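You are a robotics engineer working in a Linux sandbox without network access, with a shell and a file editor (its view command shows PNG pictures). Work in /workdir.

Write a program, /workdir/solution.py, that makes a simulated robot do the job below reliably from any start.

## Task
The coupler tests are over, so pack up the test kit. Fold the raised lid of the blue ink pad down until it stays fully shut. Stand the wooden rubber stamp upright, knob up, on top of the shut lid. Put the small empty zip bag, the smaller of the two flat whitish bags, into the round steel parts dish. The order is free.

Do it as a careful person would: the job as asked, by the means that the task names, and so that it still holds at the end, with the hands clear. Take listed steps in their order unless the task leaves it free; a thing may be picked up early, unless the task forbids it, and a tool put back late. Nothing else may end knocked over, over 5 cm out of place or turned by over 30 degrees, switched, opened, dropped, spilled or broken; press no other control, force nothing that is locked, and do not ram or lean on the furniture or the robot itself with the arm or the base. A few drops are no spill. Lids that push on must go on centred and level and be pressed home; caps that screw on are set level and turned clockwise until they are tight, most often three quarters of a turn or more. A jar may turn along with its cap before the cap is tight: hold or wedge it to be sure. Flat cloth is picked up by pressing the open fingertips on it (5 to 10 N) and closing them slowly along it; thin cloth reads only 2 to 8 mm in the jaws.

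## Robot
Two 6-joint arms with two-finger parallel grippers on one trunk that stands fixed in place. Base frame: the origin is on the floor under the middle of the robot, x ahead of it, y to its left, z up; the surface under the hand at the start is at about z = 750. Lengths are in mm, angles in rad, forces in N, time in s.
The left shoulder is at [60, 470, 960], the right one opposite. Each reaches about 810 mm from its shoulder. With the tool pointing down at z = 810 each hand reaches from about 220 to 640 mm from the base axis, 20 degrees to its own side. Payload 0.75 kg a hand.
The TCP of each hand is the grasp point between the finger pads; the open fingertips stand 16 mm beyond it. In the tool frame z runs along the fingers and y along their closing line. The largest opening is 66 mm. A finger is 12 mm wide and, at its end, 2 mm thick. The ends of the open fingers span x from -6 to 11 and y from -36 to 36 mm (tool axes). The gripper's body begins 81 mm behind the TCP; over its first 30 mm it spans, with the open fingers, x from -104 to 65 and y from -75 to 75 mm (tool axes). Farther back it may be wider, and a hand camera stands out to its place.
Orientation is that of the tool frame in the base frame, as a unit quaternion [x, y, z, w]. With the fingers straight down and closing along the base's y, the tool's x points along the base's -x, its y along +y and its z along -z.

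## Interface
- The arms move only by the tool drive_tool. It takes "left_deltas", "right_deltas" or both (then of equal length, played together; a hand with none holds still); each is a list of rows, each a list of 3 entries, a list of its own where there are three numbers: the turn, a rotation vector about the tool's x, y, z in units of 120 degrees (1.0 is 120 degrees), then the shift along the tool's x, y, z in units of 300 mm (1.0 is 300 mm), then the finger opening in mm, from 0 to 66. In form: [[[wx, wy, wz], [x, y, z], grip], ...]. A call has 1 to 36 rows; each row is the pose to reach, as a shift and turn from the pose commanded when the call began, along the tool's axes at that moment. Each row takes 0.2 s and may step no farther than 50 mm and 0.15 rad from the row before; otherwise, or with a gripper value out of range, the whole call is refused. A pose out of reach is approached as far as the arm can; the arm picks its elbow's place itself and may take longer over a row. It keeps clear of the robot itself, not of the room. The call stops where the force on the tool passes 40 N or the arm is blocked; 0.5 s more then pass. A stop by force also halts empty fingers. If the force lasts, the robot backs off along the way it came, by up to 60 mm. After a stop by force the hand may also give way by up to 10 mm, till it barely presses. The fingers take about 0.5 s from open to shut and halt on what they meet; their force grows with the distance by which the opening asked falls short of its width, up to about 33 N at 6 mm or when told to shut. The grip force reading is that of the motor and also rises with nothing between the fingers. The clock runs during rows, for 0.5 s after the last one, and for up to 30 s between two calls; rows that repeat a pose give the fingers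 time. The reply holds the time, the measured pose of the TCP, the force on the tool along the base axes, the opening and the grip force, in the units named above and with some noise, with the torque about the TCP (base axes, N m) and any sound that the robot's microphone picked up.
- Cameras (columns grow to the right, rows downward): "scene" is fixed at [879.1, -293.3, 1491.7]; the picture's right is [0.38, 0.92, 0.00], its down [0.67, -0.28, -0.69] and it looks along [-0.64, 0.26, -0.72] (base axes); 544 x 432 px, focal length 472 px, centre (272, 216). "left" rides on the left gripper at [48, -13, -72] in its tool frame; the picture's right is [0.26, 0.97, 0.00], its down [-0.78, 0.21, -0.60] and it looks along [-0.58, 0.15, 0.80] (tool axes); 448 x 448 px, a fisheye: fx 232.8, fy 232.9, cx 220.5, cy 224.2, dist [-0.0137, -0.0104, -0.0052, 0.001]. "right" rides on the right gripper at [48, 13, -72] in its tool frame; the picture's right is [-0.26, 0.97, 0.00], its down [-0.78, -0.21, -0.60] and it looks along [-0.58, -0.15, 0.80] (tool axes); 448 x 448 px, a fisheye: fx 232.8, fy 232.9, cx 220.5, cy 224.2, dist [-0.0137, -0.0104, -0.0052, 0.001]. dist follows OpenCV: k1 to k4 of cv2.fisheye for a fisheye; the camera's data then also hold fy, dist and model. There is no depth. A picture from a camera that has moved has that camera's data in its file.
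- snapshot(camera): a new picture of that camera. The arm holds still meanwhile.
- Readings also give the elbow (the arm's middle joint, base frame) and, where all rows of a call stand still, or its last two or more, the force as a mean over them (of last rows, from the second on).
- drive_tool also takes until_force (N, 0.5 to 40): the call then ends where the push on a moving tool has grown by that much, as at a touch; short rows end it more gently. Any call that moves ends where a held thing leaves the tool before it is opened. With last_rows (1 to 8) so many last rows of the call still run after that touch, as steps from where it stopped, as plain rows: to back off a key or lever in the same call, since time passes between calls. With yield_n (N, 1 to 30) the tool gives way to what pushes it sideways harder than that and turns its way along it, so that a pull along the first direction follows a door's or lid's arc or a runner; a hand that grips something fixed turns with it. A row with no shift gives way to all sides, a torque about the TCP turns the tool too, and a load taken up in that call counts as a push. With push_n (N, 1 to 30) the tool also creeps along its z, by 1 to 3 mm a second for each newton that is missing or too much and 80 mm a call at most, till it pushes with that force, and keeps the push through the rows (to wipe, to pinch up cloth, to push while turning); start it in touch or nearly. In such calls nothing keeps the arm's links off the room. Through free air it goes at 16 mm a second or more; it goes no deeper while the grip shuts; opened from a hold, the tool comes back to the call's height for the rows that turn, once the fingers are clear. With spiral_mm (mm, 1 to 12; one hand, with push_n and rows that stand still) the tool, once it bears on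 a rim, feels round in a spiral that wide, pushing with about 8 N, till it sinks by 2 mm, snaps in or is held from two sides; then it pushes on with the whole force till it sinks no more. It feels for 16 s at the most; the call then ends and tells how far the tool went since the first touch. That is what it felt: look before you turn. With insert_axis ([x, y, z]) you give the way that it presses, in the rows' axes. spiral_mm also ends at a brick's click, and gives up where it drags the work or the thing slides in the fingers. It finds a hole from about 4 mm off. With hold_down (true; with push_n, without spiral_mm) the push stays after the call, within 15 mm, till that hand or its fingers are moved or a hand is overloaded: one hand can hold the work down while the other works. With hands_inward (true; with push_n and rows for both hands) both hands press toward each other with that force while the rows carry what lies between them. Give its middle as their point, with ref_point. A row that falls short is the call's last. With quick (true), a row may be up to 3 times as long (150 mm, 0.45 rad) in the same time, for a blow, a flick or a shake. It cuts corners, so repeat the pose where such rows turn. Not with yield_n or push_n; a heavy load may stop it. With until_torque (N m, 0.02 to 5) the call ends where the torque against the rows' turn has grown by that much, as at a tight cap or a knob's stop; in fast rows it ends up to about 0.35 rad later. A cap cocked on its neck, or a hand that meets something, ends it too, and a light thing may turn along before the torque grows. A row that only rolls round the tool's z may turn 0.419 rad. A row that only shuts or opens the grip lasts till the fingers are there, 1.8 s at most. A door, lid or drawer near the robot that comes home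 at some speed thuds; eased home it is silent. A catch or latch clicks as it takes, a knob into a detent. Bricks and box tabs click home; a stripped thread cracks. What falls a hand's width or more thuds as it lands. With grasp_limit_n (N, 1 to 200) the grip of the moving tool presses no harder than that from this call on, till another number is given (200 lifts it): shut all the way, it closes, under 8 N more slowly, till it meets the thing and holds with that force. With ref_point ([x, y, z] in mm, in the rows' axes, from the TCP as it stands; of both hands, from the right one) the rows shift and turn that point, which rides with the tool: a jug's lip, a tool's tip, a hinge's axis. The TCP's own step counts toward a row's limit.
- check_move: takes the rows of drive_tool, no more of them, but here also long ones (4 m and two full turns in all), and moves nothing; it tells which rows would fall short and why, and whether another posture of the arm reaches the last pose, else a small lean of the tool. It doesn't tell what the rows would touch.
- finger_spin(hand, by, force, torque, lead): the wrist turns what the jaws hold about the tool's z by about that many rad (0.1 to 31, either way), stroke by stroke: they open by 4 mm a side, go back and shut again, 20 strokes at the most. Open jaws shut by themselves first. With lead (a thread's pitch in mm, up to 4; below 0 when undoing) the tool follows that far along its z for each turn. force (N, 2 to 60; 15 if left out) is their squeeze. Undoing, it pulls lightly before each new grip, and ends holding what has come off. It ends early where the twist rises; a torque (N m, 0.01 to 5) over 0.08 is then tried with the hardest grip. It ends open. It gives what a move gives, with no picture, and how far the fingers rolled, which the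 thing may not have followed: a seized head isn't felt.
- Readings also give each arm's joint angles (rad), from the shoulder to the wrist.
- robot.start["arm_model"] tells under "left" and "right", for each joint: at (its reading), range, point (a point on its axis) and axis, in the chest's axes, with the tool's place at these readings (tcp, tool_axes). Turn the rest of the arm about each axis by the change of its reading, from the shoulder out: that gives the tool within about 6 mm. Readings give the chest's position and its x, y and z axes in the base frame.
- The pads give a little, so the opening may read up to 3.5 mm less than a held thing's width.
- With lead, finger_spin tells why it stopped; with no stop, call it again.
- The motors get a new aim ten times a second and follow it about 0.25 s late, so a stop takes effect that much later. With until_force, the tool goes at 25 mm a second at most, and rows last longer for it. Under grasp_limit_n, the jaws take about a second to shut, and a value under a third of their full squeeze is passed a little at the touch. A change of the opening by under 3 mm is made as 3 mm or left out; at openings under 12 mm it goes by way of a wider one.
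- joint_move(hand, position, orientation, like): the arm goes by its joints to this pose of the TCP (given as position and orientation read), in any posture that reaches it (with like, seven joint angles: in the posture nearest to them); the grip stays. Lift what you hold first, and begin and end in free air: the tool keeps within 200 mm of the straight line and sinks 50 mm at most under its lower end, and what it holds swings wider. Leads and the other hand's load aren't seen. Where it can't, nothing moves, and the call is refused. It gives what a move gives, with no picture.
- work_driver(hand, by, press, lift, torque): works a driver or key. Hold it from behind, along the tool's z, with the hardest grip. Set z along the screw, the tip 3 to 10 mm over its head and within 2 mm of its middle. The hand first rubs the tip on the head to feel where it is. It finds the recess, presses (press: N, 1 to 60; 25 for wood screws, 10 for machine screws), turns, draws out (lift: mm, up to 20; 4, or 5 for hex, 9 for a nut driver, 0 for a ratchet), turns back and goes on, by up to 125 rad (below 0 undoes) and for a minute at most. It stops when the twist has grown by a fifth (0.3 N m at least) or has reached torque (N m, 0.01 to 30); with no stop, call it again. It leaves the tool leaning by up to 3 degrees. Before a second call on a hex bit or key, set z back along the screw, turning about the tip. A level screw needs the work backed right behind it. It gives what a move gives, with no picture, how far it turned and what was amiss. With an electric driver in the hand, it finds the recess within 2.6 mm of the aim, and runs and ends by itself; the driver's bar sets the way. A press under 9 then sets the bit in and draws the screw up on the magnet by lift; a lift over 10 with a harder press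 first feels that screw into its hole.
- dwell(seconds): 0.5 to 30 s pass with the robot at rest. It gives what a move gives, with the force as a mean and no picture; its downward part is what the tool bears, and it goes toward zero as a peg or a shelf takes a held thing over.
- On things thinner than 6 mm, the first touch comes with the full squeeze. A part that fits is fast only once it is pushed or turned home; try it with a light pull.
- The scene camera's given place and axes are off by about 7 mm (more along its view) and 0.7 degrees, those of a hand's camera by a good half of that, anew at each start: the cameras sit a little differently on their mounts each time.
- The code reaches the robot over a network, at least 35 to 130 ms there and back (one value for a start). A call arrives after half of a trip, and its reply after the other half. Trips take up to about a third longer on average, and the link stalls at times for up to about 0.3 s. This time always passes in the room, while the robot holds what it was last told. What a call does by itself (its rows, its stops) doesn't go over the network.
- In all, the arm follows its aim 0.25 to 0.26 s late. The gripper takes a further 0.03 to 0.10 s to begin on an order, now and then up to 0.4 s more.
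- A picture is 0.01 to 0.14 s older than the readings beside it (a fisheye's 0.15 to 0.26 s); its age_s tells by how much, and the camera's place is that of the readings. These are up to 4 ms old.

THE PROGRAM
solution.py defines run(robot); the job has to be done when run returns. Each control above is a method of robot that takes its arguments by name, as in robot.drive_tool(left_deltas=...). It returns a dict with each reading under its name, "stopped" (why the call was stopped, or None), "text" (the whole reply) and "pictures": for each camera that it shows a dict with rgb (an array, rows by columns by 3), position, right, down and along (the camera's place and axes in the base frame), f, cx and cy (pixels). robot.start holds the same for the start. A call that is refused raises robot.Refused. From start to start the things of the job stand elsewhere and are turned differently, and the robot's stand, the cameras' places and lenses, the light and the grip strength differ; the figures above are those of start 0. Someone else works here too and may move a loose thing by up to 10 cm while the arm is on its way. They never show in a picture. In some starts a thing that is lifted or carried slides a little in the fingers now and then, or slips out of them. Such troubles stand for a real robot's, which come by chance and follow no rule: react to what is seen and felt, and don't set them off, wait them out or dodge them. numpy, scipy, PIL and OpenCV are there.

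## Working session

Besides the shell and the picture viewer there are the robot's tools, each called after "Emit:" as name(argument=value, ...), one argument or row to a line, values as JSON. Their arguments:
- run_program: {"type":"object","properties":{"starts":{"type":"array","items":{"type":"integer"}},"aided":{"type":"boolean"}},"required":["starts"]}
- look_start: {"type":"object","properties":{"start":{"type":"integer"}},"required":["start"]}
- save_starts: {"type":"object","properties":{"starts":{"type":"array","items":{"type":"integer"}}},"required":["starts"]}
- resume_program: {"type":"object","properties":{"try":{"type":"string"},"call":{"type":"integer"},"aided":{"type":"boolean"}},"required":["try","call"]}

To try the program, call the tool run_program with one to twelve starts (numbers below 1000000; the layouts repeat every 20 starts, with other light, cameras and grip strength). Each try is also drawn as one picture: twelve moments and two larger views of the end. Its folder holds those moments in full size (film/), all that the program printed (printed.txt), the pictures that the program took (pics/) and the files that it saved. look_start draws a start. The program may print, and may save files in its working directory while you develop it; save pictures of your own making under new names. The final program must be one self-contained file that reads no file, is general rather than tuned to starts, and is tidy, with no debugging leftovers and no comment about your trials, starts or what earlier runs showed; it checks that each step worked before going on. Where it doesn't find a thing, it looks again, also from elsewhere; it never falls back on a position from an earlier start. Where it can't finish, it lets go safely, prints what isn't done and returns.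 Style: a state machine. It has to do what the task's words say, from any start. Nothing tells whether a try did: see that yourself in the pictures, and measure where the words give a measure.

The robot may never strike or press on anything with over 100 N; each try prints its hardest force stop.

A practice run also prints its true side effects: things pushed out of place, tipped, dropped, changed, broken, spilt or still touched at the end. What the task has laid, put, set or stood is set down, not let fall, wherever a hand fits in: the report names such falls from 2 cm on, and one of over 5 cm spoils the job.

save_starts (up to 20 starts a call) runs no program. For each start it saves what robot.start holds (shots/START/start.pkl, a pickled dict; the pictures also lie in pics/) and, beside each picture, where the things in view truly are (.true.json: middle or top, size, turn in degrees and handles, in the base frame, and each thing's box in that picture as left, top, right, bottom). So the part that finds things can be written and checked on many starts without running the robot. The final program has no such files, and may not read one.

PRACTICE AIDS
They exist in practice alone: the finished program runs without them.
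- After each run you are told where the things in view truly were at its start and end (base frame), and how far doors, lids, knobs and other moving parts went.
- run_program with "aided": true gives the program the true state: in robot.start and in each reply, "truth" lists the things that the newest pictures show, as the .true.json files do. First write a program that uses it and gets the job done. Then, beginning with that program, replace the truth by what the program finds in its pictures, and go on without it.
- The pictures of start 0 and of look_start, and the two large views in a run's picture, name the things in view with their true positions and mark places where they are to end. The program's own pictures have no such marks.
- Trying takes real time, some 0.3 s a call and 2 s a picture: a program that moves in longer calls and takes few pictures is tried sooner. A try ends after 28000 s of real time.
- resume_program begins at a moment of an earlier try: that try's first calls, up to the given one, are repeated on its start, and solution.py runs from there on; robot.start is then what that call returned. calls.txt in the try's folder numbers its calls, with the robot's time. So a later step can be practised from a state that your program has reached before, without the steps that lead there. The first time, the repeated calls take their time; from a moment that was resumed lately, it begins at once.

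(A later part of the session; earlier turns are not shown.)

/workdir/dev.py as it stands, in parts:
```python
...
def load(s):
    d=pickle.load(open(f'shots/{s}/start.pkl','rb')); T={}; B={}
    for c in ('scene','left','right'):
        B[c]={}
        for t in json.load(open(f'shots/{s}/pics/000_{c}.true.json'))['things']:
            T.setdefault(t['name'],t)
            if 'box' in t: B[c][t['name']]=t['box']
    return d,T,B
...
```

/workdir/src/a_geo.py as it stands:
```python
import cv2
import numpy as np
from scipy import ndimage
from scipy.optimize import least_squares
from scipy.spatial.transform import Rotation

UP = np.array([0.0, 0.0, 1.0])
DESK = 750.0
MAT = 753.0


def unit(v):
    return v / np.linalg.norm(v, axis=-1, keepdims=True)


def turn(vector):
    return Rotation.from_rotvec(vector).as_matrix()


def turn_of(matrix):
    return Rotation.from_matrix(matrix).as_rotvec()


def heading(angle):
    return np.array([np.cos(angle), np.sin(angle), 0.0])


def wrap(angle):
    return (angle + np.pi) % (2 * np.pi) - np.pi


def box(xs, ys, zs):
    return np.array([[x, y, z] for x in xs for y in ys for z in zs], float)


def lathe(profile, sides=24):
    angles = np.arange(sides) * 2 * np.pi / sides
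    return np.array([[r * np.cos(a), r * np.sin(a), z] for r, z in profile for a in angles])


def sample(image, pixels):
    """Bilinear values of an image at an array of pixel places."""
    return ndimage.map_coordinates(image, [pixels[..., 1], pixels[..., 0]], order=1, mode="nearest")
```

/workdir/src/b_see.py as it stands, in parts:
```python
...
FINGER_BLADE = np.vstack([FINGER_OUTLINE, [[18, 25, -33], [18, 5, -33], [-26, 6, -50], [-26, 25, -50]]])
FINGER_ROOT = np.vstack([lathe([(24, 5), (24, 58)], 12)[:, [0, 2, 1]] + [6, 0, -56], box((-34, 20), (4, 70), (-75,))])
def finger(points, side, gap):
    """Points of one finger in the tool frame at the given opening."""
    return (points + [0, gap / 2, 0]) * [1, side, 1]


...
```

```bash
cd /workdir && cat vis.py t7.py dev.py xlib.py solution.py mont.py
```

```text
import glob,pickle,time,sys
for f in sorted(glob.glob('/workdir/src/[a-y]_*.py')): exec(compile(open(f).read(),f,'exec'))
from dev import load,crop
from mont import montage
np.set_printoptions(suppress=True,precision=1,linewidth=170)
def handview(pic,rd,h,off=None):
    v=View(pic); R=Rotation.from_quat(rd[h+'_orientation']).as_matrix(); p=np.array(rd[h+'_position']); gap=rd[h+'_finger_gap']
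    if off is None: off,sc=mount_offset(v,p,R,gap)
    v.eye=v.eye+R@off; v.pivot=p; v.doubt=np.diag([.05,.05,6])**2; v.off=off
    v.hide([finger(q,s,gap)@R.T+p for q in (FINGER_BLADE,FINGER_ROOT) for s in(-1,1)])
    return v
def overlay(v,th,s,im=None,sc=1,col=(0,255,0)):
    if im is None: im=cv2.resize((v.rgb[...,::-1]*(0.6+0.4*v.usable[...,None])).astype(np.uint8),None,fx=sc,fy=sc,interpolation=cv2.INTER_CUBIC)
    if s is None: return im
    tilt=turn([s.error[0],s.error[1],0]); ps=[(p-v.pivot-s.error[2]*UP)@tilt+v.pivot for p in th.parts(s.pose)]
    i,j,w=silhouette(ps,v,3); V=np.vstack(ps)
    for p in v.pixels(V[i]+w*(V[j]-V[i])): cv2.circle(im,tuple(int(a) for a in (p+.5)*sc),1 if sc>1 else 0,col,-1)
    return im
exec(open('vis.py').read())
from multiprocessing import Pool
def one(s):
    cv2.setNumThreads(1)
    d,T,B=load(s); out=[]
    for c in('scene','left','right'):
        v=View(d['pictures'][c]) if c=='scene' else handview(d['pictures'][c],d,c)
        for th,n in((Pad(),'ink pad'),(Stamp(),'rubber stamp'),(Dish(),'steel parts dish')):
            t0=time.time(); th.least_score0=th.least_score; r=find(v,th); t=T[n]
            vis=float(sample(v.usable,v.pixels(np.array([t['centre']])))[0])
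            if r is None: out.append((s,c,n,vis,0,0,0,0,time.time()-t0)); continue
            e=np.linalg.norm(r.pose[:2]-t['centre'][:2]); ye=np.degrees(r.pose[3])-t['yaw']; ye=(ye+180)%360-180 if n=='ink pad' else (ye+90)%180-90 if n[0]=='r' else 0
            out.append((s,c,n,vis,r.score,e,ye,np.degrees(r.pose[6]) if n=='ink pad' else np.degrees(abs(r.pose[4:6]).sum()),time.time()-t0))
    return out
if __name__=='__main__':
    R=sum(Pool(2).map(one,range(int(sys.argv[1]),int(sys.argv[2]))),[])
    for n in('ink pad','rubber stamp','steel parts dish'):
        for c in('scene','left','right'):
            a=[r for r in R if r[2]==n and r[1]==c]; good=[r for r in a if r[4] and r[5]<40 and abs(r[6])<15]; bad=[r for r in a if r[4] and r not in good]
            print(n,c,'good',len(good),'scores',np.percentile([r[4]*100 for r in good] or [0],[0,10,50]),'err',np.percentile([r[5] for r in good] or [0],[50,90,100]),'odd',np.percentile([r[7] for r in good] or [0],[0,50,100]),'t',np.mean([r[8] for r in a]).round(1))
            print('    missed',[r[0] for r in a if not r[4] and r[3]],'bad',[(r[0],round(r[4],2),int(r[5]),int(r[6]),int(r[7])) for r in bad])
import json,pickle,sys,cv2
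import numpy as np
from scipy.spatial.transform import Rotation as Rot
from scipy.optimize import least_squares
def project(cam,P,R=None,t=None):
    if R is None: R=np.array([cam['right'],cam['down'],cam['along']],float).T
    if t is None: t=np.array(cam['position'],float)
    p=(np.asarray(P,float)-t)@R
    if cam.get('model')=='fisheye':
        r=np.hypot(p[...,0],p[...,1])+1e-9; th=np.arctan2(r,p[...,2]); k=cam['dist']
        td=th*(1+k[0]*th**2+k[1]*th**4+k[2]*th**6+k[3]*th**8)
        return np.stack([cam['f']*td*p[...,0]/r+cam['cx'],cam['fy']*td*p[...,1]/r+cam['cy']],-1)
    return np.stack([cam['f']*p[...,0]/p[...,2]+cam['cx'],cam['f']*p[...,1]/p[...,2]+cam['cy']],-1)
def corners(t):
    if 'corners' in t: return np.array(t['corners'])
    if 'size' not in t or 'centre' not in t or t.get('tilt',0)>1: return None
    s=np.array(t['size'])/2
    c=np.array([[a,b,d] for a in(-1,1) for b in(-1,1) for d in(-1,1)])*s
    return Rot.from_euler('z',t['yaw'],degrees=True).apply(c)+t['centre']
def fit_true(cam,things,shape,verbose=False):
    R0=np.array([cam['right'],cam['down'],cam['along']],float).T; t0=np.array(cam['position'],float)
    R0=Rot.from_matrix(R0).as_matrix()
    obs=[(t['name'],corners(t),np.array(t['box'],float)) for t in things if 'box' in t and corners(t) is not None]
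    obs=[o for o in obs if o[2][0]>0 and o[2][1]>0 and o[2][2]<shape[1]-1 and o[2][3]<shape[0]-1]
    def res(x,pr=True):
        R=Rot.from_rotvec(x[:3]).as_matrix()@R0; t=t0+x[3:]
        out=[]
        for n,c,b in obs:
            u=project(cam,c,R,t); out+=list(np.r_[u.min(0),u.max(0)]-b)
        return np.r_[out,x[:3]/0.2,x[3:]/40] if pr else np.array(out)
    s=least_squares(res,np.zeros(6),loss='soft_l1',f_scale=0.7,x_scale=[.01]*3+[3]*3)
    r=res(s.x,False).reshape(-1,4)
    if verbose:
        for o,e in zip(obs,r): print(o[0],e.round(1))
    return Rot.from_rotvec(s.x[:3]).as_matrix()@R0,t0+s.x[3:],s.x,r
def load(s):
    d=pickle.load(open(f'shots/{s}/start.pkl','rb')); T={}; B={}
    for c in ('scene','left','right'):
        B[c]={}
        for t in json.load(open(f'shots/{s}/pics/000_{c}.true.json'))['things']:
            T.setdefault(t['name'],t)
            if 'box' in t: B[c][t['name']]=t['box']
    return d,T,B
def crop(im,cx,cy,r,o):
    cx=int(cx);cy=int(cy)
    im=cv2.copyMakeBorder(im,200,200,200,200,0)
    return cv2.resize(im[cy-r+200:cy+r+200,cx-r+200:cx+r+200],(o,o),interpolation=cv2.INTER_CUBIC)
import numpy as np, pickle
from scipy.spatial.transform import Rotation as Rot
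SH={'left':np.array([60,470,960.]),'right':np.array([60,-470,960.])}
DOWN=np.diag([-1.,1,-1])
def rz(a): return Rot.from_euler('z',a).as_matrix()
def ori(az,tilt=0,roll=0):
    return rz(az)@Rot.from_euler('y',-tilt).as_matrix()@DOWN@rz(roll)
def azim(hand,p): return np.arctan2(p[1]-SH[hand][1],p[0]-SH[hand][0])
class X:
    def __init__(s,robot):
        s.r=robot; s.last=robot.start; s.log=[]; s.rd={}
        s.note(robot.start)
        s.cmd={h:s.pose(h) for h in SH}; s.grip={h:66 if s.rd[h+'_finger_gap']>60 else 0 for h in SH}
        s.truth={}
        s.tr(robot.start)
    def tr(s,r):
        for t in r.get('truth',[]): s.truth[t['name']]=t
    def note(s,r):
        for k,v in r.items():
            if k not in('pictures','truth','text'): s.rd[k]=v
    def pose(s,h): return np.array(s.rd[h+'_position'],float),Rot.from_quat(s.rd[h+'_orientation']).as_matrix()
    def path(s,h,pts,grip=None,step=25,astep=0.12,hold=1,quiet=False,**kw):
        p0,R0=s.cmd[h]; rows=[]; a,Ra=p0,R0
        g=s.grip[h] if grip is None else grip; s.grip[h]=g
        for p,R in pts:
            p=np.array(p,float); w=Rot.from_matrix(Ra.T@R).as_rotvec()
            n=max(1,int(np.ceil(max(np.linalg.norm(p-a)/step,np.linalg.norm(w)/astep))))
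            for k in range(1,n+1): rows.append((a+(p-a)*k/n,Ra@Rot.from_rotvec(w*k/n).as_matrix()))
            a,Ra=p,R
        rows+=[rows[-1]]*hold
        return s.rows(h,[(p,R,g) for p,R in rows],quiet,**kw)
    def rows(s,h,rows,quiet=False,**kw):
        for i in range(0,len(rows),36):
            p0,R0=s.cmd[h]; ch=rows[i:i+36]
            d=[[list(Rot.from_matrix(R0.T@R).as_rotvec()/np.radians(120)),list(R0.T@(p-p0)/300),float(g)] for p,R,g in ch]
            r=s.r.drive_tool(**{h+'_deltas':d},**kw); s.note(r); s.tr(r); s.cmd[h]=ch[-1][:2]; s.grip[h]=ch[-1][2]
            pm,Rm=s.pose(h)
            s.log.append(dict(kind='move',hand=h,cmd=s.cmd[h],rd=dict(s.rd),stopped=r['stopped']))
            if not quiet: print(h,'t',r['time_s'],'cmd',s.cmd[h][0].round(1),'err',(pm-s.cmd[h][0]).round(1),np.degrees(Rot.from_matrix(Rm@s.cmd[h][1].T).as_rotvec()).round(1),'F',r[h+'_ft_force'],r.get(h+'_mean force'),'gap',r[h+'_finger_gap'],r[h+'_gripper_force'],r['stopped'] or '',[l for l in r['text'].split('\n') if not l.startswith(('left_','right_','chest','time_s','right joints','left joints'))])
            if r['stopped']: s.cmd[h]=s.pose(h); break
        return r
    def go(s,h,p,R=None,**kw): return s.path(h,[(p,s.cmd[h][1] if R is None else R)],**kw)
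    def snap(s,c):
        r=s.r.snapshot(camera=c); s.tr(r); pic=r['pictures'][c]
        s.log.append(dict(kind='pic',cam=c,pic=pic,rd=dict(s.rd),cmd=dict(s.cmd),truth=dict(s.truth),grip=dict(s.grip))); return pic
    def save(s): pickle.dump(s.log,open('log.pkl','wb'))

class Kin:
    def __init__(s,m,chest=(0,0,960)):
        idx=[0,1,3,4,5,6]; s.idx=idx
        s.q0=np.array(m['at'])[idx]; s.ax=np.array(m['axis'])[idx]; s.ax/=np.linalg.norm(s.ax,axis=1)[:,None]
        s.pt=np.array(m['point'])[idx]+chest; s.rng=np.array(m['range'])[idx]
        s.p0=np.array(m['tcp'])+chest; s.R0=Rot.from_matrix(np.array(m['tool_axes']).T).as_matrix()
    def fk(s,q):
        R=np.eye(3); t=np.zeros(3); A=[];P=[]
        E=Rot.from_rotvec(s.ax*(q-s.q0)[:,None]).as_matrix()
        for j in range(6):
            A.append(R@s.ax[j]); P.append(R@s.pt[j]+t)
            t=R@(s.pt[j]-E[j]@s.pt[j])+t; R=R@E[j]
        p=R@s.p0+t; A=np.array(A);P=np.array(P)
        s.P=P; s.A=A
        return p,R@s.R0,np.vstack([np.cross(A,p-P).T,A.T])
    def ik(s,p,R,q):
        q=q.copy()
        for i in range(40):
            a,Ra,J=s.fk(q); e=np.r_[p-a,200*Rot.from_matrix(R@Ra.T).as_rotvec()]
            if np.linalg.norm(e)<0.02: break
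            J[3:]*=200; d=np.linalg.solve(J.T@J+4*np.eye(6),J.T@e); q+=d*min(1,0.3/abs(d).max())
        return q,np.linalg.norm(e)
import sys; sys.path.insert(0,'/workdir')
from xlib import *
np.set_printoptions(suppress=True)
def run(robot):
    x=X(robot); T=x.truth
    out=open('out.txt','w')
    pad=np.array(T['ink pad']['centre'])
    tcp=lambda tip,R: np.array(tip,float)-16*R[:,2]
    h='left'
    x.go('right',[350,-350,1000],quiet=True)
    lid=T['ink pad lid']; piv=np.array(lid['pivot']); u=pad-piv; u[2]=0; u/=np.linalg.norm(u); Z=np.array([0,0,1.])
    az=np.arctan2(-u[1],-u[0]); a0=azim(h,pad)
    if np.cos(az-a0)<0: az+=np.pi
    R=ori(az)
    slope=0.5 if pad[0]<300 else 0.0
    s=piv-u*55+[0,0,28 if slope else 45]
    x.go(h,tcp(s+[0,0,100],R),R,grip=50,hold=2,quiet=True); x.snap(h)
    x.go(h,tcp(s-6*Z,R),R,hold=3,quiet=True); x.snap(h)
    off=np.array([0,0,7.])
    for k in range(0,20):
        want=tcp(s+u*4*k+Z*min(4*k*slope,28),R)
        x.go(h,want+off,R,step=4,hold=1,quiet=True)
        m=x.pose(h)[0]; off[2]+=0.5*(want-m)[2]
        if k%4==0: x.snap(h)
        d=m+16*R[:,2]-piv
        print(k,'tip u,z',round(d@u,1),round(d[2],1),'lid',T['ink pad lid']['now'],'pad',round((T['ink pad']['centre']-pad)@u,1),T['ink pad']['centre'][2],T['ink pad']['yaw'],T['ink pad']['tilt'],file=out)
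    x.go(h,x.cmd[h][0]+60*Z,R,hold=3,quiet=True); x.snap(h); x.snap('scene')
    x.save(); out.close()
import sys,cv2,numpy as np
def montage(files,out,cols=2,scale=1.0):
    ims=[cv2.imread(f) if isinstance(f,str) else f for f in files]
    h=max(i.shape[0] for i in ims); w=max(i.shape[1] for i in ims)
    rows=(len(ims)+cols-1)//cols
    m=np.zeros((rows*h,cols*w,3),np.uint8)
    for k,i in enumerate(ims):
        m[k//cols*h:k//cols*h+i.shape[0],k%cols*w:k%cols*w+i.shape[1]]=i
    cv2.imwrite(out,cv2.resize(m,None,fx=scale,fy=scale,interpolation=cv2.INTER_CUBIC if scale>1 else cv2.INTER_AREA))
if __name__=='__main__':
    montage(sys.argv[3:],'/tmp/m.png',int(sys.argv[1]),float(sys.argv[2]))
```

View /workdir/start0/pics/000_scene.png

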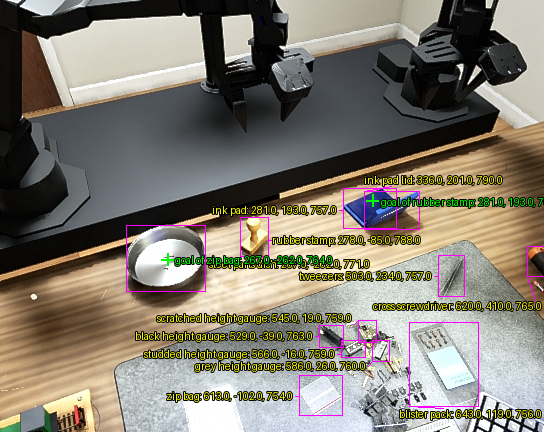

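```bash
cd /workdir && ls runs runs/003_start0 runs/003_start0/pics runs/004_start0/pics | head -120; python3 -c "
import json
for t in json.load(open('shots/0/pics/000_scene.true.json'))['things']: print(t)
"
```

```text
runs:
002_start0
003_start0
004_start0
005_start11
005_start13

runs/003_start0:
calls.txt
film
film.png
log.pkl
pics
printed.txt
solution.py

runs/003_start0/pics:
000_left.json
000_left.png
000_right.json
000_right.png
000_scene.json
000_scene.png
001_scene.json
001_scene.png
002_left.json
002_left.png
003_right.json
003_right.png
005_right.json
005_right.png
008_left.json
008_left.png
010_left.json
010_left.png
012_left.json
012_left.png
015_left.json
015_left.png
018_left.json
018_left.png
020_left.json
020_left.png
023_left.json
023_left.png
024_scene.json
024_scene.png
026_right.json
026_right.png
029_right.json
029_right.png
031_right.json
031_right.png
033_right.json
033_right.png
036_right.json
036_right.png
039_right.json
039_right.png
041_right.json
041_right.png
044_right.json
044_right.png
046_right.json
046_right.png
048_right.json
048_right.png
051_right.json
051_right.png
052_scene.json
052_scene.png

runs/004_start0/pics:
000_left.json
000_left.png
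000_right.json
000_right.png
000_scene.json
000_scene.png
004_right.json
004_right.png
006_right.json
006_right.png
008_right.json
008_right.png
010_right.json
010_right.png
013_right.json
013_right.png
015_right.json
015_right.png
017_right.json
017_right.png
020_right.json
020_right.png
022_right.json
022_right.png
023_scene.json
023_scene.png
026_left.json
026_left.png
029_left.json
029_left.png
031_left.json
031_left.png
033_left.json
033_left.png
036_left.json
036_left.png
038_left.json
038_left.png
040_left.json
040_left.png
043_left.json
043_left.png
045_left.json
045_left.png
047_left.json
047_left.png
049_left.json
{'name': 'ink pad lid', 'centre': [336.0, 201.0, 790.0], 'handles': [[345.0, 202.0, 823.0]], 'moves': 'turns', 'axis': [-0.14, 0.99, 0.0], 'pivot': [317.0, 198.0, 759.0], 'now': 110.5, 'shut_open': [0.0, 178.0], 'box': [364, 191, 419, 229]}
{'name': 'rubber stamp', 'centre': [278.0, -85.0, 788.0], 'size': [60.0, 28.0, 76.0], 'yaw': -59.0, 'tilt': 0, 'foot_top_z': [750.0, 826.0], 'box': [240, 217, 268, 256]}
{'name': 'ink pad', 'centre': [281.0, 193.0, 757.0], 'size': [110.0, 70.0, 14.0], 'yaw': -82.0, 'tilt': 0, 'foot_top_z': [750.0, 764.0], 'box': [343, 188, 396, 228]}
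{'name': 'zip bag', 'centre': [613.0, -102.0, 754.0], 'corners': [[639.0, -124.0, 754.0], [632.0, -73.0, 753.0], [586.0, -79.0, 753.0], [594.0, -131.0, 754.0]], 'top_z': 754.0, 'own_corners': [[586.0, -79.0, 753.0], [594.0, -131.0, 754.0], [639.0, -124.0, 754.0], [632.0, -73.0, 753.0]], 'lies_open': 1.0, 'box': [299, 375, 342, 415]}
{'name': 'dish', 'top': [267.0, -262.0, 764.0], 'size': [94.0, 94.0], 'yaw': -137.0}
{'name': 'tweezers', 'centre': [503.0, 234.0, 757.0], 'size': [120.0, 6.0, 9.0], 'yaw': -58.0, 'tilt': 0, 'foot_top_z': [753.0, 762.0], 'box': [438, 255, 464, 296]}
{'name': 'tweezers leg', 'centre': [505.0, 239.0, 757.0], 'moves': 'turns', 'axis': [0.0, 0.0, -1.0], 'pivot': [481.0, 274.0, 757.0], 'now': -0.0, 'shut_open': [0.0, 5.0]}
{'name': 'steel parts dish', 'centre': [267.0, -262.0, 771.0], 'size': [150.0, 146.0, 42.0], 'yaw': -137.0, 'tilt': 0, 'foot_top_z': [750.0, 792.0], 'box': [126, 225, 205, 291]}
{'name': 'black height gauge', 'centre': [529.0, -39.0, 763.0], 'size': [44.0, 20.0, 20.0], 'yaw': -154.0, 'tilt': 0, 'foot_top_z': [753.0, 773.0], 'box': [319, 325, 343, 347]}
{'name': 'scratched height gauge', 'centre': [545.0, 19.0, 759.0], 'size': [37.0, 22.0, 13.0], 'yaw': 180.0, 'tilt': 0, 'foot_top_z': [753.0, 766.0], 'box': [358, 320, 376, 342]}
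{'name': 'studded height gauge', 'centre': [566.0, -16.0, 759.0], 'size': [48.0, 16.0, 12.0], 'yaw': -82.0, 'tilt': 0, 'foot_top_z': [753.0, 765.0], 'box': [341, 340, 365, 357]}
{'name': 'cross screwdriver', 'centre': [620.0, 410.0, 765.0], 'size': [204.0, 34.0, 31.0], 'yaw': -4.0, 'tilt': 0, 'foot_top_z': [750.0, 781.0], 'handles': [[564.0, 414.0, 765.0]], 'box': [527, 246, 544, 276]}
{'name': 'grey height gauge', 'centre': [586.0, 26.0, 760.0], 'size': [38.0, 21.0, 13.0], 'yaw': -53.0, 'tilt': 6, 'foot_top_z': [753.0, 768.0], 'box': [372, 340, 389, 361]}
{'name': 'desk lamp head', 'centre': [766.0, 179.0, 1170.0], 'handles': [[878.0, 284.0, 1229.0]], 'moves': 'turns', 'axis': [-0.69, 0.73, 0.0], 'pivot': [1000.0, 400.0, 1270.0], 'now': -0.0, 'shut_open': [-25.0, 50.0]}
{'name': 'blister pack', 'centre': [643.0, 119.0, 756.0], 'size': [66.0, 138.0, 5.0], 'yaw': -96.0, 'tilt': 0, 'foot_top_z': [753.0, 758.0], 'box': [409, 322, 478, 406]}
```

```bash
cd /workdir && python3 -c "
from dev import *
np.set_printoptions(suppress=True,precision=2,linewidth=170)
d,T,B=load(0)
print(d.keys())
for h in ('left','right'):
    for k,v in d['arm_model'][h].items(): print(h,k,v)
print(d['text'])
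"; cut -c1-170 runs/003_start0/printed.txt | head -60
```

```text
dict_keys(['stopped', 'text', 'time_s', 'left_position', 'left_orientation', 'left_ft_force', 'left_moment', 'left_finger_gap', 'left_gripper_force', 'left_joint angles', 'left_elbow', 'right_position', 'right_orientation', 'right_ft_force', 'right_moment', 'right_finger_gap', 'right_gripper_force', 'right_joint angles', 'right_elbow', 'chest position', 'chest axes', 'pictures', 'arm_model'])
left at [0.69167, 0.06074, 0.0, 1.49924, 0.00035, 1.59314, 0.68923]
left range [[-3.05433, 3.05433], [-1.81514, 1.22173], [0.0, 0.0], [0.03491, 3.10669], [-3.05433, 3.05433], [-1.8326, 2.19911], [-3.05433, 3.05433]]
left point [[60.0, 470.0, -48.0], [60.0, 470.0, 0.0], [60.0, 470.0, 0.0], [119.8, 420.5, 295.8], [273.8, 292.9, 298.0], [350.9, 229.1, 299.1], [349.9, 229.9, 194.3]]
left axis [[0.0, 0.0, -1.0], [0.6378, 0.7702, 0.0], [0.0, 0.0, 0.0], [0.6378, 0.7702, 0.0], [-0.7702, 0.6377, -0.0108], [0.6378, 0.7702, -0.0004], [0.0091, -0.007, 0.9999]]
left slides [False, False, False, False, False, False, False]
left tcp [349.1, 230.5, 99.3]
left tool_axes [[-1.0, 0.0015, 0.0084], [0.0016, 1.0, 0.007], [-0.0083, 0.007, -0.9999]]
right at [1.07198, 0.39759, 0.0, 1.04475, -0.00052, 1.71182, 1.06971]
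right range [[-3.05433, 3.05433], [-1.81514, 1.22173], [0.0, 0.0], [0.03491, 3.10669], [-3.05433, 3.05433], [-1.8326, 2.19911], [-3.05433, 3.05433]]
right point [[60.0, -470.0, -48.1], [60.0, -470.0, 0.0], [60.0, -470.0, 0.0], [141.8, -319.8, 253.6], [236.7, -145.6, 279.2], [284.2, -58.5, 292.0], [283.6, -59.7, 187.3]]
right axis [[0.0, 0.0, 1.0], [-0.8781, 0.4784, 0.0], [0.0, 0.0, 0.0], [-0.8781, 0.4784, 0.0], [0.4744, 0.8709, 0.1283], [-0.8781, 0.4784, -0.0004], [-0.0056, -0.0111, -0.9999]]
right slides [False, False, False, False, False, False, False]
right tcp [283.1, -60.7, 92.3]
right tool_axes [[-1.0, -0.0013, 0.0048], [-0.0014, 0.9999, -0.0111], [-0.0048, -0.0111, -0.9999]]
time_s: 0.0
left_position: [349.2, 230.5, 1059.3]
left_orientation: [0.001, 1.0, 0.004, -0.004]
left_ft_force: [0.5, -0.6, 0.6]
left_moment: [0.02, 0.0, -0.02]
left_finger_gap: 66.1
left_gripper_force: 0.1
left_joint angles: [0.691, 0.061, 0.0, 1.499, 0.0, 1.593, 0.689]
left_elbow: [120.0, 420.1, 1256.1]
right_position: [283.1, -60.9, 1052.4]
right_orientation: [-0.001, 1.0, -0.005, -0.003]
right_ft_force: [-0.3, -0.1, -0.3]
right_moment: [-0.04, 0.01, -0.01]
right_finger_gap: 66.1
right_gripper_force: 0.0
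right_joint angles: [1.072, 0.398, 0.0, 1.045, 0.0, 1.712, 1.07]
right_elbow: [141.9, -320.0, 1214.0]
chest position: [-0.0, 0.0, 960.0]
chest axes: [[1.0, -0.0002, 0.0], [0.0002, 1.0, 0.0], [0.0, 0.0, 1.0]]
right t 3.9 cmd [ 350. -350. 1000.] err [ 0.6  1.9 -3.4] [ 0.3  0.9 -0.1] F [14.2, 6.1, 3.1] [14.78, 6.49, 4.03] gap 66.1 0.1  []
left t 6.7 cmd [ 281.  193. 1000.] err [ 1.2 -0.5 -4.7] [0.8 0.5 0.2] F [10.1, -11.3, 2.5] [10.34, -11.73, 2.59] gap 66.1 0.0  []
left t 8.7 cmd [281. 193. 920.] err [ 0.7 -1.6  5.5] [-0.7 -0.7 -0. ] F [1.0, -0.4, 5.8] [1.18, -0.25, 5.79] gap 66.1 0.0  []
left t 10.3 cmd [281. 193. 870.] err [ 0.8 -2.3  6.6] [-0.7 -0.7 -0. ] F [0.7, -0.4, 7.0] [1.56, -0.21, 5.82] gap 66.1 0.1  []
left t 13.7 cmd [281. 193. 870.] err [ 1.3 -1.4  3.9] [-0.5 -0.5  0.3] F [0.3, -1.3, 4.4] [1.45, -2.08, 4.42] gap 66.1 0.0  []
left t 19.1 cmd [281. 193. 870.] err [ 1.1 -0.9  3.4] [-0.4 -0.5 -0.4] F [0.2, 0.4, 3.3] [-0.83, 0.67, 2.76] gap 66.1 0.1  []
left t 22.5 cmd [281. 193. 900.] err [-0.2 -0.6 -4.1] [ 0.8  0.3 -0. ] F [6.0, -9.5, -3.5] [6.5, -10.73, -3.19] gap 66.1 0.1  []
left t 25.7 cmd [ 300.  400. 1000.] err [-2.5 -0.8 -4.4] [-0.2  0.7  0. ] F [-0.6, -1.2, -6.4] [0.15, -1.1, -7.6] gap 66.1 0.1  []
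right t 29.1 cmd [ 278.  -85. 1000.] err [-1.3 -3.3  3.3] [ 0.4 -0.3 -0.4] F [-8.7, -16.5, -7.2] [-9.15, -16.46, -6.61] gap 66.1 0.1  []
right t 31.1 cmd [278. -85. 920.] err [1.6 0.9 9.3] [ 1.  -0.5 -0.1] F [2.3, 3.5, 5.8] [1.03, 3.58, 6.23] gap 66.1 0.1  []
right t 32.7 cmd [278. -85. 870.] err [2.5 2.7 7.9] [ 1.  -0.5 -0.2] F [1.8, 3.4, 6.5] [2.4, 2.92, 6.24] gap 66.1 0.1  []
right t 36.1 cmd [278. -85. 870.] err [1.  1.8 5.6] [ 0.8 -0.4  0.2] F [-3.0, -5.7, 1.3] [-2.95, -5.52, 2.0] gap 66.1 0.1  []
right t 39.5 cmd [278. -85. 870.] err [-0.3  0.2 -7.6] [-0.8  0.4  0. ] F [6.6, 14.6, -4.4] [7.47, 15.16, -4.46] gap 66.1 0.0  []
right t 42.3 cmd [ 267. -262.  950.] err [ 0.3  3.  -3. ] [-0.1  0.2  0. ] F [9.0, 9.6, -1.9] [9.2, 10.35, -1.6] gap 66.1 0.0  []
right t 44.3 cmd [ 267. -262.  870.] err [1.3 3.6 5.4] [ 0.9 -0.7 -0.1] F [1.5, 2.5, 7.6] [1.81, 2.09, 6.75] gap 66.1 0.0  []
right t 47.9 cmd [ 513. -162.  950.] err [-2.3 -0.7  2.1] [0.4 0.3 0.2] F [-20.4, -13.0, -6.0] [-19.77, -13.26, -4.91] gap 66.1 0.1  []
right t 49.9 cmd [ 553. -142.  880.] err [-3.8  1.   2. ] [0.2 0.6 0.2] F [-19.7, -11.9, -0.7] [-20.36, -12.88, -0.35] gap 66.1 0.1  []
right t 51.9 cmd [ 613. -102.  850.] err [-2.2  1.   4. ] [ 0.4  0.3 -0.1] F [-18.2, -11.6, 1.0] [-14.81, -9.68, 2.55] gap 66.1 0.0  []
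right t 53.5 cmd [ 613. -102.  800.] err [0.5 2.8 7.1] [ 0.5  0.  -0.1] F [-0.1, 0.6, 4.6] [2.18, 1.11, 4.83] gap 66.1 0.0  []
```

```bash
cd /workdir && python3 -c "
from dev import *
np.set_printoptions(suppress=True,precision=0,linewidth=170)
for s in range(20):
    d,T,B=load(s)
    p=np.array(T['ink pad']['centre']); a=np.radians(T['ink pad']['yaw']); R=Rot.from_euler('z',a).as_matrix()
    loc=lambda n:((np.array(T[n]['centre'])-p)@R)[:2]
    near=[(n,loc(n)) for n in T if 'centre' in T[n] and n not in('ink pad','ink pad lid') and np.linalg.norm(loc(n))<190]
    print(s,p[:2],T['ink pad']['yaw'],'stamp',T['rubber stamp']['centre'][:2],T['rubber stamp']['yaw'],'dish',T['steel parts dish']['centre'][:2],near)
"; cat runs/005_start1*/out.txt
```

```text
0 [281. 193.] -82.0 stamp [278.0, -85.0] -59.0 dish [267.0, -262.0] []
1 [286.  10.] -176.0 stamp [382.0, -148.0] 171.0 dish [401.0, -377.0] [('rubber stamp', array([-85., 164.]))]
2 [258. 169.] -112.0 stamp [304.0, -24.0] 71.0 dish [322.0, -215.0] []
3 [341.  54.] -6.0 stamp [379.0, -139.0] 62.0 dish [313.0, -397.0] []
4 [410.  98.] -114.0 stamp [301.0, -40.0] 118.0 dish [401.0, -304.0] [('rubber stamp', array([170., -43.])), ('tweezers', array([-137.,   96.])), ('tweezers leg', array([-142.,   95.]))]
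5 [277.  73.] -171.0 stamp [332.0, -5.0] 164.0 dish [336.0, -299.0] [('rubber stamp', array([-42.,  86.]))]
6 [356.  66.] 66.0 stamp [395.0, -157.0] -90.0 dish [290.0, -342.0] []
7 [336. 136.] -146.0 stamp [267.0, -60.0] -166.0 dish [322.0, -231.0] []
8 [295. 181.] 42.0 stamp [309.0, -108.0] -66.0 dish [299.0, -399.0] []
9 [ 247. -112.] -170.0 stamp [334.0, -5.0] -75.0 dish [271.0, -295.0] [('rubber stamp', array([-104.,  -90.])), ('steel parts dish', array([  8., 184.]))]
10 [350. 109.] -141.0 stamp [403.0, -176.0] 167.0 dish [299.0, -397.0] [('tweezers', array([-135.,   77.])), ('tweezers leg', array([-139.,   74.]))]
11 [344.  93.] 6.0 stamp [327.0, -197.0] -109.0 dish [345.0, -467.0] []
12 [269.  56.] -78.0 stamp [399.0, -16.0] 45.0 dish [340.0, -270.0] [('rubber stamp', array([ 97., 112.]))]
13 [294. 109.] -27.0 stamp [397.0, -80.0] 149.0 dish [369.0, -242.0] []
14 [289.  73.] 160.0 stamp [377.0, -58.0] -30.0 dish [285.0, -202.0] [('rubber stamp', array([-127.,   93.]))]
15 [273.  84.] 177.0 stamp [262.0, -6.0] 88.0 dish [272.0, -278.0] [('rubber stamp', array([ 6., 90.]))]
16 [360. 101.] -158.0 stamp [358.0, -90.0] -101.0 dish [305.0, -301.0] []
17 [434.  52.] 94.0 stamp [433.0, -118.0] -68.0 dish [311.0, -325.0] [('rubber stamp', array([-170.,   13.])), ('tweezers', array([ 123., -128.])), ('tweezers leg', array([ 128., -130.])), ('scratched height gauge', array([ -94., -155.]))]
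18 [274. 111.] -30.0 stamp [289.0, -55.0] -60.0 dish [283.0, -328.0] [('rubber stamp', array([  96., -136.]))]
19 [407.  56.] 139.0 stamp [329.0, -206.0] -61.0 dish [295.0, -406.0] []
0 tip u,z -56.6 46.9 lid 110.5 pad 0.0 757.0 6.0 0
1 tip u,z -53.2 48.7 lid 110.5 pad 0.0 757.0 6.0 0
2 tip u,z -48.0 51.8 lid 110.5 pad 0.0 757.0 6.0 0
3 tip u,z -44.1 50.5 lid 110.5 pad 0.0 757.0 6.0 0
4 tip u,z -41.1 47.7 lid 112.0 pad 4.0 757.0 5.0 0
5 tip u,z -36.4 46.2 lid 112.4 pad 9.1 757.0 5.0 0
6 tip u,z -31.1 45.3 lid 112.3 pad 15.1 757.0 5.0 0
7 tip u,z -27.4 46.3 lid 110.1 pad 16.1 757.0 5.0 0
8 tip u,z -24.4 46.1 lid 109.1 pad 18.2 757.0 5.0 0
9 tip u,z -19.6 45.1 lid 109.3 pad 23.2 757.0 5.0 0
10 tip u,z -15.1 44.2 lid 108.5 pad 27.3 757.0 6.0 0
11 tip u,z -11.5 45.0 lid 107.0 pad 29.3 757.0 5.0 0
12 tip u,z -7.9 45.4 lid 105.7 pad 32.2 757.0 6.0 0
13 tip u,z -3.8 45.5 lid 104.4 pad 35.3 757.0 6.0 0
14 tip u,z 0.7 44.6 lid 100.5 pad 35.3 757.0 6.0 0
15 tip u,z 5.0 44.0 lid 96.6 pad 36.3 757.0 5.0 0
16 tip u,z 8.9 44.5 lid 93.3 pad 36.3 757.0 5.0 0
17 tip u,z 12.9 45.1 lid 90.0 pad 36.3 757.0 5.0 0
18 tip u,z 16.1 44.8 lid 87.3 pad 36.3 757.0 5.0 0
19 tip u,z 20.5 44.8 lid 83.6 pad 36.3 757.0 5.0 0
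0 tip u,z -54.9 28.6 lid 110.5 pad 0.0 757.0 -27.0 0
1 tip u,z -52.4 28.9 lid 110.5 pad 0.0 757.0 -27.0 0
2 tip u,z -49.2 30.7 lid 110.5 pad 0.0 757.0 -27.0 0
3 tip u,z -45.1 32.3 lid 110.5 pad 0.0 757.0 -27.0 0
4 tip u,z -41.3 35.5 lid 110.5 pad 0.0 757.0 -27.0 0
5 tip u,z -37.3 37.8 lid 110.5 pad 0.0 757.0 -27.0 0
6 tip u,z -33.2 40.0 lid 109.1 pad 0.0 757.0 -27.0 0
7 tip u,z -30.0 41.7 lid 107.0 pad 0.0 757.0 -27.0 0
8 tip u,z -25.1 44.3 lid 103.8 pad 0.9 757.0 -27.0 0
9 tip u,z -21.0 46.3 lid 101.1 pad 0.9 757.0 -27.0 0
10 tip u,z -16.8 48.7 lid 98.1 pad 0.9 757.0 -26.0 0
11 tip u,z -12.9 51.3 lid 95.7 pad 0.9 757.0 -26.0 0
12 tip u,z -8.9 52.7 lid 93.3 pad 2.2 757.0 -26.0 0
13 tip u,z -5.4 55.0 lid 90.9 pad 2.2 757.0 -26.0 0
14 tip u,z -0.8 57.6 lid 87.7 pad 2.2 757.0 -26.0 0
15 tip u,z 3.4 59.3 lid 85.6 pad 2.2 757.0 -26.0 0
16 tip u,z 7.6 60.9 lid 82.7 pad 2.2 757.0 -26.0 0
17 tip u,z 11.3 61.7 lid 79.9 pad 2.2 757.0 -26.0 0
18 tip u,z 15.7 59.2 lid 75.8 pad 2.2 757.0 -26.0 0
19 tip u,z 19.6 57.1 lid 71.9 pad 2.2 757.0 -26.0 0
```

```bash
cd /workdir && cat > src/c_arm.py <<'EOF'


# ---------------------------------------------------------------- arms

OPEN = 66.0
DOWN = np.diag([-1.0, 1.0, -1.0])
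WRIST, STRETCH, MOST_LEAN = 200.0, 585.0, np.radians(48)
TRAVEL = DESK + 190
FIRST_DOUBT = np.diag([0.05, 0.05, 6.0]) ** 2


class Blocked(Exception):
    """A move through what should be free air was stopped."""


def filled(part, count=6):
    """Points all through a convex part."""
    i, j = np.triu_indices(len(part), 1)
    return (part[i] + np.linspace(0, 1, count)[:, None, None] * (part[j] - part[i])).reshape(-1, 3)


def hand_parts(gap):
    return [finger(part, side, gap) for part in (FINGER_BLADE, FINGER_ROOT) for side in (-1, 1)]


class Arm:
    """One arm. Its poses are the readings, corrected by the tilt and height error that its camera has found."""

    def __init__(self, robot, name):
        self.robot, self.name = robot, name
        start = robot.start
        self.shoulder = start["chest position"] + np.array(start["arm_model"][name]["point"][1]) @ start["chest axes"]
        self.error, self.doubt = np.zeros(3), FIRST_DOUBT
        self.read(start)
        self.aim, self.grip = self.reading, self.gap
        self.mount, self.mount_score = np.zeros(3), 0.0

    def read(self, reply):
        self.reading = (np.array(reply[self.name + "_position"], float),
                        Rotation.from_quat(reply[self.name + "_orientation"]).as_matrix())
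        self.gap = float(np.clip(reply[self.name + "_finger_gap"], 0, OPEN))

    @property
    def tilt(self):
        return turn([self.error[0], self.error[1], 0])

    @property
    def position(self):
        return self.reading[0] + self.error[2] * UP

    @property
    def rotation(self):
        return self.tilt @ self.reading[1]

    def bearing(self, point):
        return np.arctan2(point[1] - self.shoulder[1], point[0] - self.shoulder[0])

    def pointing(self, point, lean=0.0, roll=0.0):
        """The tool pointing down at a place, leaning away from the shoulder and rolled about its own z."""
        return turn(self.bearing(point) * UP) @ turn([0, -lean, 0]) @ DOWN @ turn(roll * UP)

    def lean_for(self, *points):
        """The least lean with which all these places of the TCP are in reach; infinite if there is none."""
        for lean in np.linspace(0, MOST_LEAN, 25):
            if all(np.linalg.norm(p - WRIST * self.pointing(p, lean)[:, 2] - self.shoulder) < STRETCH for p in points):
                return lean
        return np.inf

    def drive(self, aims, grip=None, **options):
        """Plays a list of aims, given as the readings count."""
        self.grip = self.grip if grip is None else float(grip)
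        for first in range(0, len(aims), 36):
            (origin, axes), before = self.aim, self.reading[0]
            rows = [[(turn_of(axes.T @ rotation) / np.radians(120)).tolist(),
                     ((position - origin) @ axes / 300).tolist(), self.grip]
                    for position, rotation in aims[first:first + 36]]
            reply = self.robot.drive_tool(**{self.name + "_deltas": rows}, **options)
            self.read(reply)
            self.aim = aims[first + len(rows) - 1]
            share = min(1.0, np.linalg.norm(self.reading[0] - before) / 500)
            self.doubt = (1 - share) * self.doubt + share * FIRST_DOUBT
            if reply["stopped"]:
                self.aim = self.reading
                raise Blocked(reply["stopped"])
        return reply

    def line(self, start, end, step):
        rotation = turn_of(start[1].T @ end[1])
        count = int(max(np.linalg.norm(end[0] - start[0]) / step, np.linalg.norm(rotation) / 0.13)) + 1
        return [(start[0] + (end[0] - start[0]) * k / count, start[1] @ turn(rotation * k / count))
                for k in range(1, count + 1)]

    def go(self, *poses, step=35.0, grip=None):
        """Straight lines through the given poses."""
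        aims = [self.aim]
        for position, rotation in poses:
            aims += self.line(aims[-1], (position - self.error[2] * UP, self.tilt.T @ rotation), step)
        return self.drive(aims[1:] + [aims[-1]] * 2, grip)

    def nudge(self, position, rotation, step=8.0, grip=None):
        """Shifts the aim by what the tool lacks of a pose, which carries the joints' lag along."""
        end = self.aim[0] + position - self.position, self.tilt.T @ rotation
        return self.drive(self.line(self.aim, end, step) + [end], grip)

    def settle(self, position, rotation, within=1.5, tries=4, step=8.0):
        for _ in range(tries):
            self.nudge(position, rotation, step)
            if np.linalg.norm(position - self.position) < within:
                break

    def set_grip(self, opening, **options):
        return self.drive([self.aim] * 2, opening, **options)
EOF
cat > src/z_test.py <<'EOF'
import pickle
np.set_printoptions(suppress=True,precision=1,linewidth=170)
class Rec:
    def __init__(s,robot):
        s.r=robot; s.start=robot.start; s.Refused=robot.Refused; s.log=[('start',{},robot.start)]; s.T={}; s.note(robot.start)
    def note(s,r):
        for t in r.get('truth',[]): s.T[t['name']]=t
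    def __getattr__(s,n):
        f=getattr(s.r,n)
        def call(**kw):
            r=f(**kw); s.log.append((n,kw,r)); s.note(r); s.last=r; return r
        return call
    def save(s): pickle.dump(s.log,open('log.pkl','wb'))
def extra(r): return [l for l in r['text'].split('\n') if not l.startswith(('left','right','chest','time_s'))]
def lid_point(angle,r): return np.array([r*np.cos(angle)-8*np.sin(angle),r*np.sin(angle)+8*np.cos(angle)])
def run(robot):
    rb=Rec(robot); T=rb.T; out=open('out.txt','w')
    L,Rr=Arm(rb,'left'),Arm(rb,'right')
    pad=np.array(T['ink pad']['centre']); yaw0=T['ink pad']['yaw']
    lid=T['ink pad lid']; piv=np.array(lid['pivot']); u=pad-piv; u[2]=0; u=unit(u); v=np.cross(UP,u)
    mode={0:(0,0),11:(0,30),13:(40,0),3:(0,0)}[[k for k,x in {0:281,11:344,13:294,3:341}.items() if abs(x-pad[0])<1][0]]
    a=L; Rr.go((np.array([280,-480,1000.]),Rr.pointing([280,-480])))
    gap,shift=mode
    lean=a.lean_for(piv+50*UP-60*u,piv+60*u+30*UP)
    roll=min((wrap(a.bearing(piv)-np.arctan2(s*u[1],s*u[0])) for s in(1,-1)),key=abs)
    R=a.pointing(piv,lean,roll); print('lean',lean,'x.u',R[:,0]@u,file=out)
    pts=np.vstack([filled(p,12) for p in hand_parts(gap)[:2]])@R.T
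    low=pts[:,2].min()
    front=lambda d:(pts[pts[:,2]<=low+d+0.5]@u).max()
    path=[]; th0=np.radians(118)
    for th in np.linspace(th0,np.pi/2,8):
        d=np.interp(th,[np.pi/2,th0],[16,34]); e=lid_point(th,70.5); path.append((e[0]-front(d),e[1]-d-low))
    for th in np.radians(np.arange(84,-1,-6)):
        e=lid_point(th,55); path.append((e[0]-front(0),e[1]-low))
    P=[piv+x*u+z*UP+shift*v for x,z in path]
    a.go((P[0]+110*UP,R),grip=gap); rb.snapshot(camera=a.name)
    a.go((P[0]+25*UP,R)); a.settle(P[0],R); rb.snapshot(camera=a.name)
    def rep(k,r):
        d=a.position-piv+low*UP
        print(k,'tip',np.array([d@u+front(0),d@v,d[2]]),'aim-pos',a.aim[0]-a.reading[0],'lid',T['ink pad lid']['now'],'pad',T['ink pad']['centre']-pad,T['ink pad']['yaw']-yaw0,T['ink pad']['tilt'],'F',r[a.name+'_ft_force'],extra(r),file=out)
    for k,p in enumerate(P[1:]):
        rep(k,a.nudge(p,R,step=4))
        if k in(8,14): rb.snapshot(camera=a.name)
    for k in range(6):
        rep('press',a.nudge(a.position*[0,0,1]+P[-1]*[1,1,0]-3*UP,R,step=3))
    rb.snapshot(camera=a.name)
    rep('up',a.go((P[-1]+40*UP,R),step=10)); rb.snapshot(camera=a.name)
    rep('wait',rb.dwell(seconds=3))
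    # stamp
    st=np.array(T['rubber stamp']['centre']); knob=np.r_[st[:2],814]; goal=np.r_[T['ink pad']['centre'][:2],831]
    a=min((L,Rr),key=lambda a:a.lean_for(knob+40*UP,goal+40*UP)); lean=a.lean_for(knob+40*UP,goal+40*UP); print(a.name,lean,file=out)
    if a is Rr: L.go((L.position+100*UP,L.rotation),(np.array([280,480,1000.]),L.pointing([280,480])))
    else: L.go((L.position+100*UP,L.rotation))
    R=a.pointing(knob,lean); g=knob-R@[2.5,0,-6]
    a.go((g+110*UP,R),grip=66); rb.snapshot(camera=a.name)
    a.go((g+45*UP,R)); rb.snapshot(camera=a.name); a.settle(g,R); rb.snapshot(camera=a.name)
    def rep2(k,r): print(k,a.position,'gap',a.gap,r[a.name+'_gripper_force'],'F',r[a.name+'_ft_force'],{k:T['rubber stamp'].get(k) for k in('centre','yaw','tilt','foot_top_z')},extra(r),file=out)
    rep2('shut',a.set_grip(22)); rb.snapshot(camera=a.name)
    a.settle(g+30*UP,R,within=3); rep2('lift',rb.last); rb.snapshot(camera=a.name)
    R2=a.pointing(goal,lean); g2=goal-R2@[2.5,0,-6]
    rep2('carry',a.go((g2+22*UP,R2),step=20)); rb.snapshot(camera=a.name)
    a.settle(g2+6*UP,R2); rep2('near',rb.last)
    for k in range(5): rep2('down',a.nudge(a.position*[0,0,1]+g2*[1,1,0]-3*UP,R2,step=3))
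    rb.snapshot(camera=a.name)
    rep2('open',a.set_grip(40)); rep2('open',a.set_grip(66))
    rep2('up',a.go((g2+60*UP,R2),step=15)); rb.snapshot(camera=a.name)
    a.go((g2+150*UP,R2));rb.snapshot(camera=a.name); rb.snapshot(camera='scene')
    rb.save(); out.close()
EOF
cat src/a_geo.py src/b_see.py src/c_arm.py src/z_test.py > solution.py; python3 -c "import solution"
```

```text
(no output)
```

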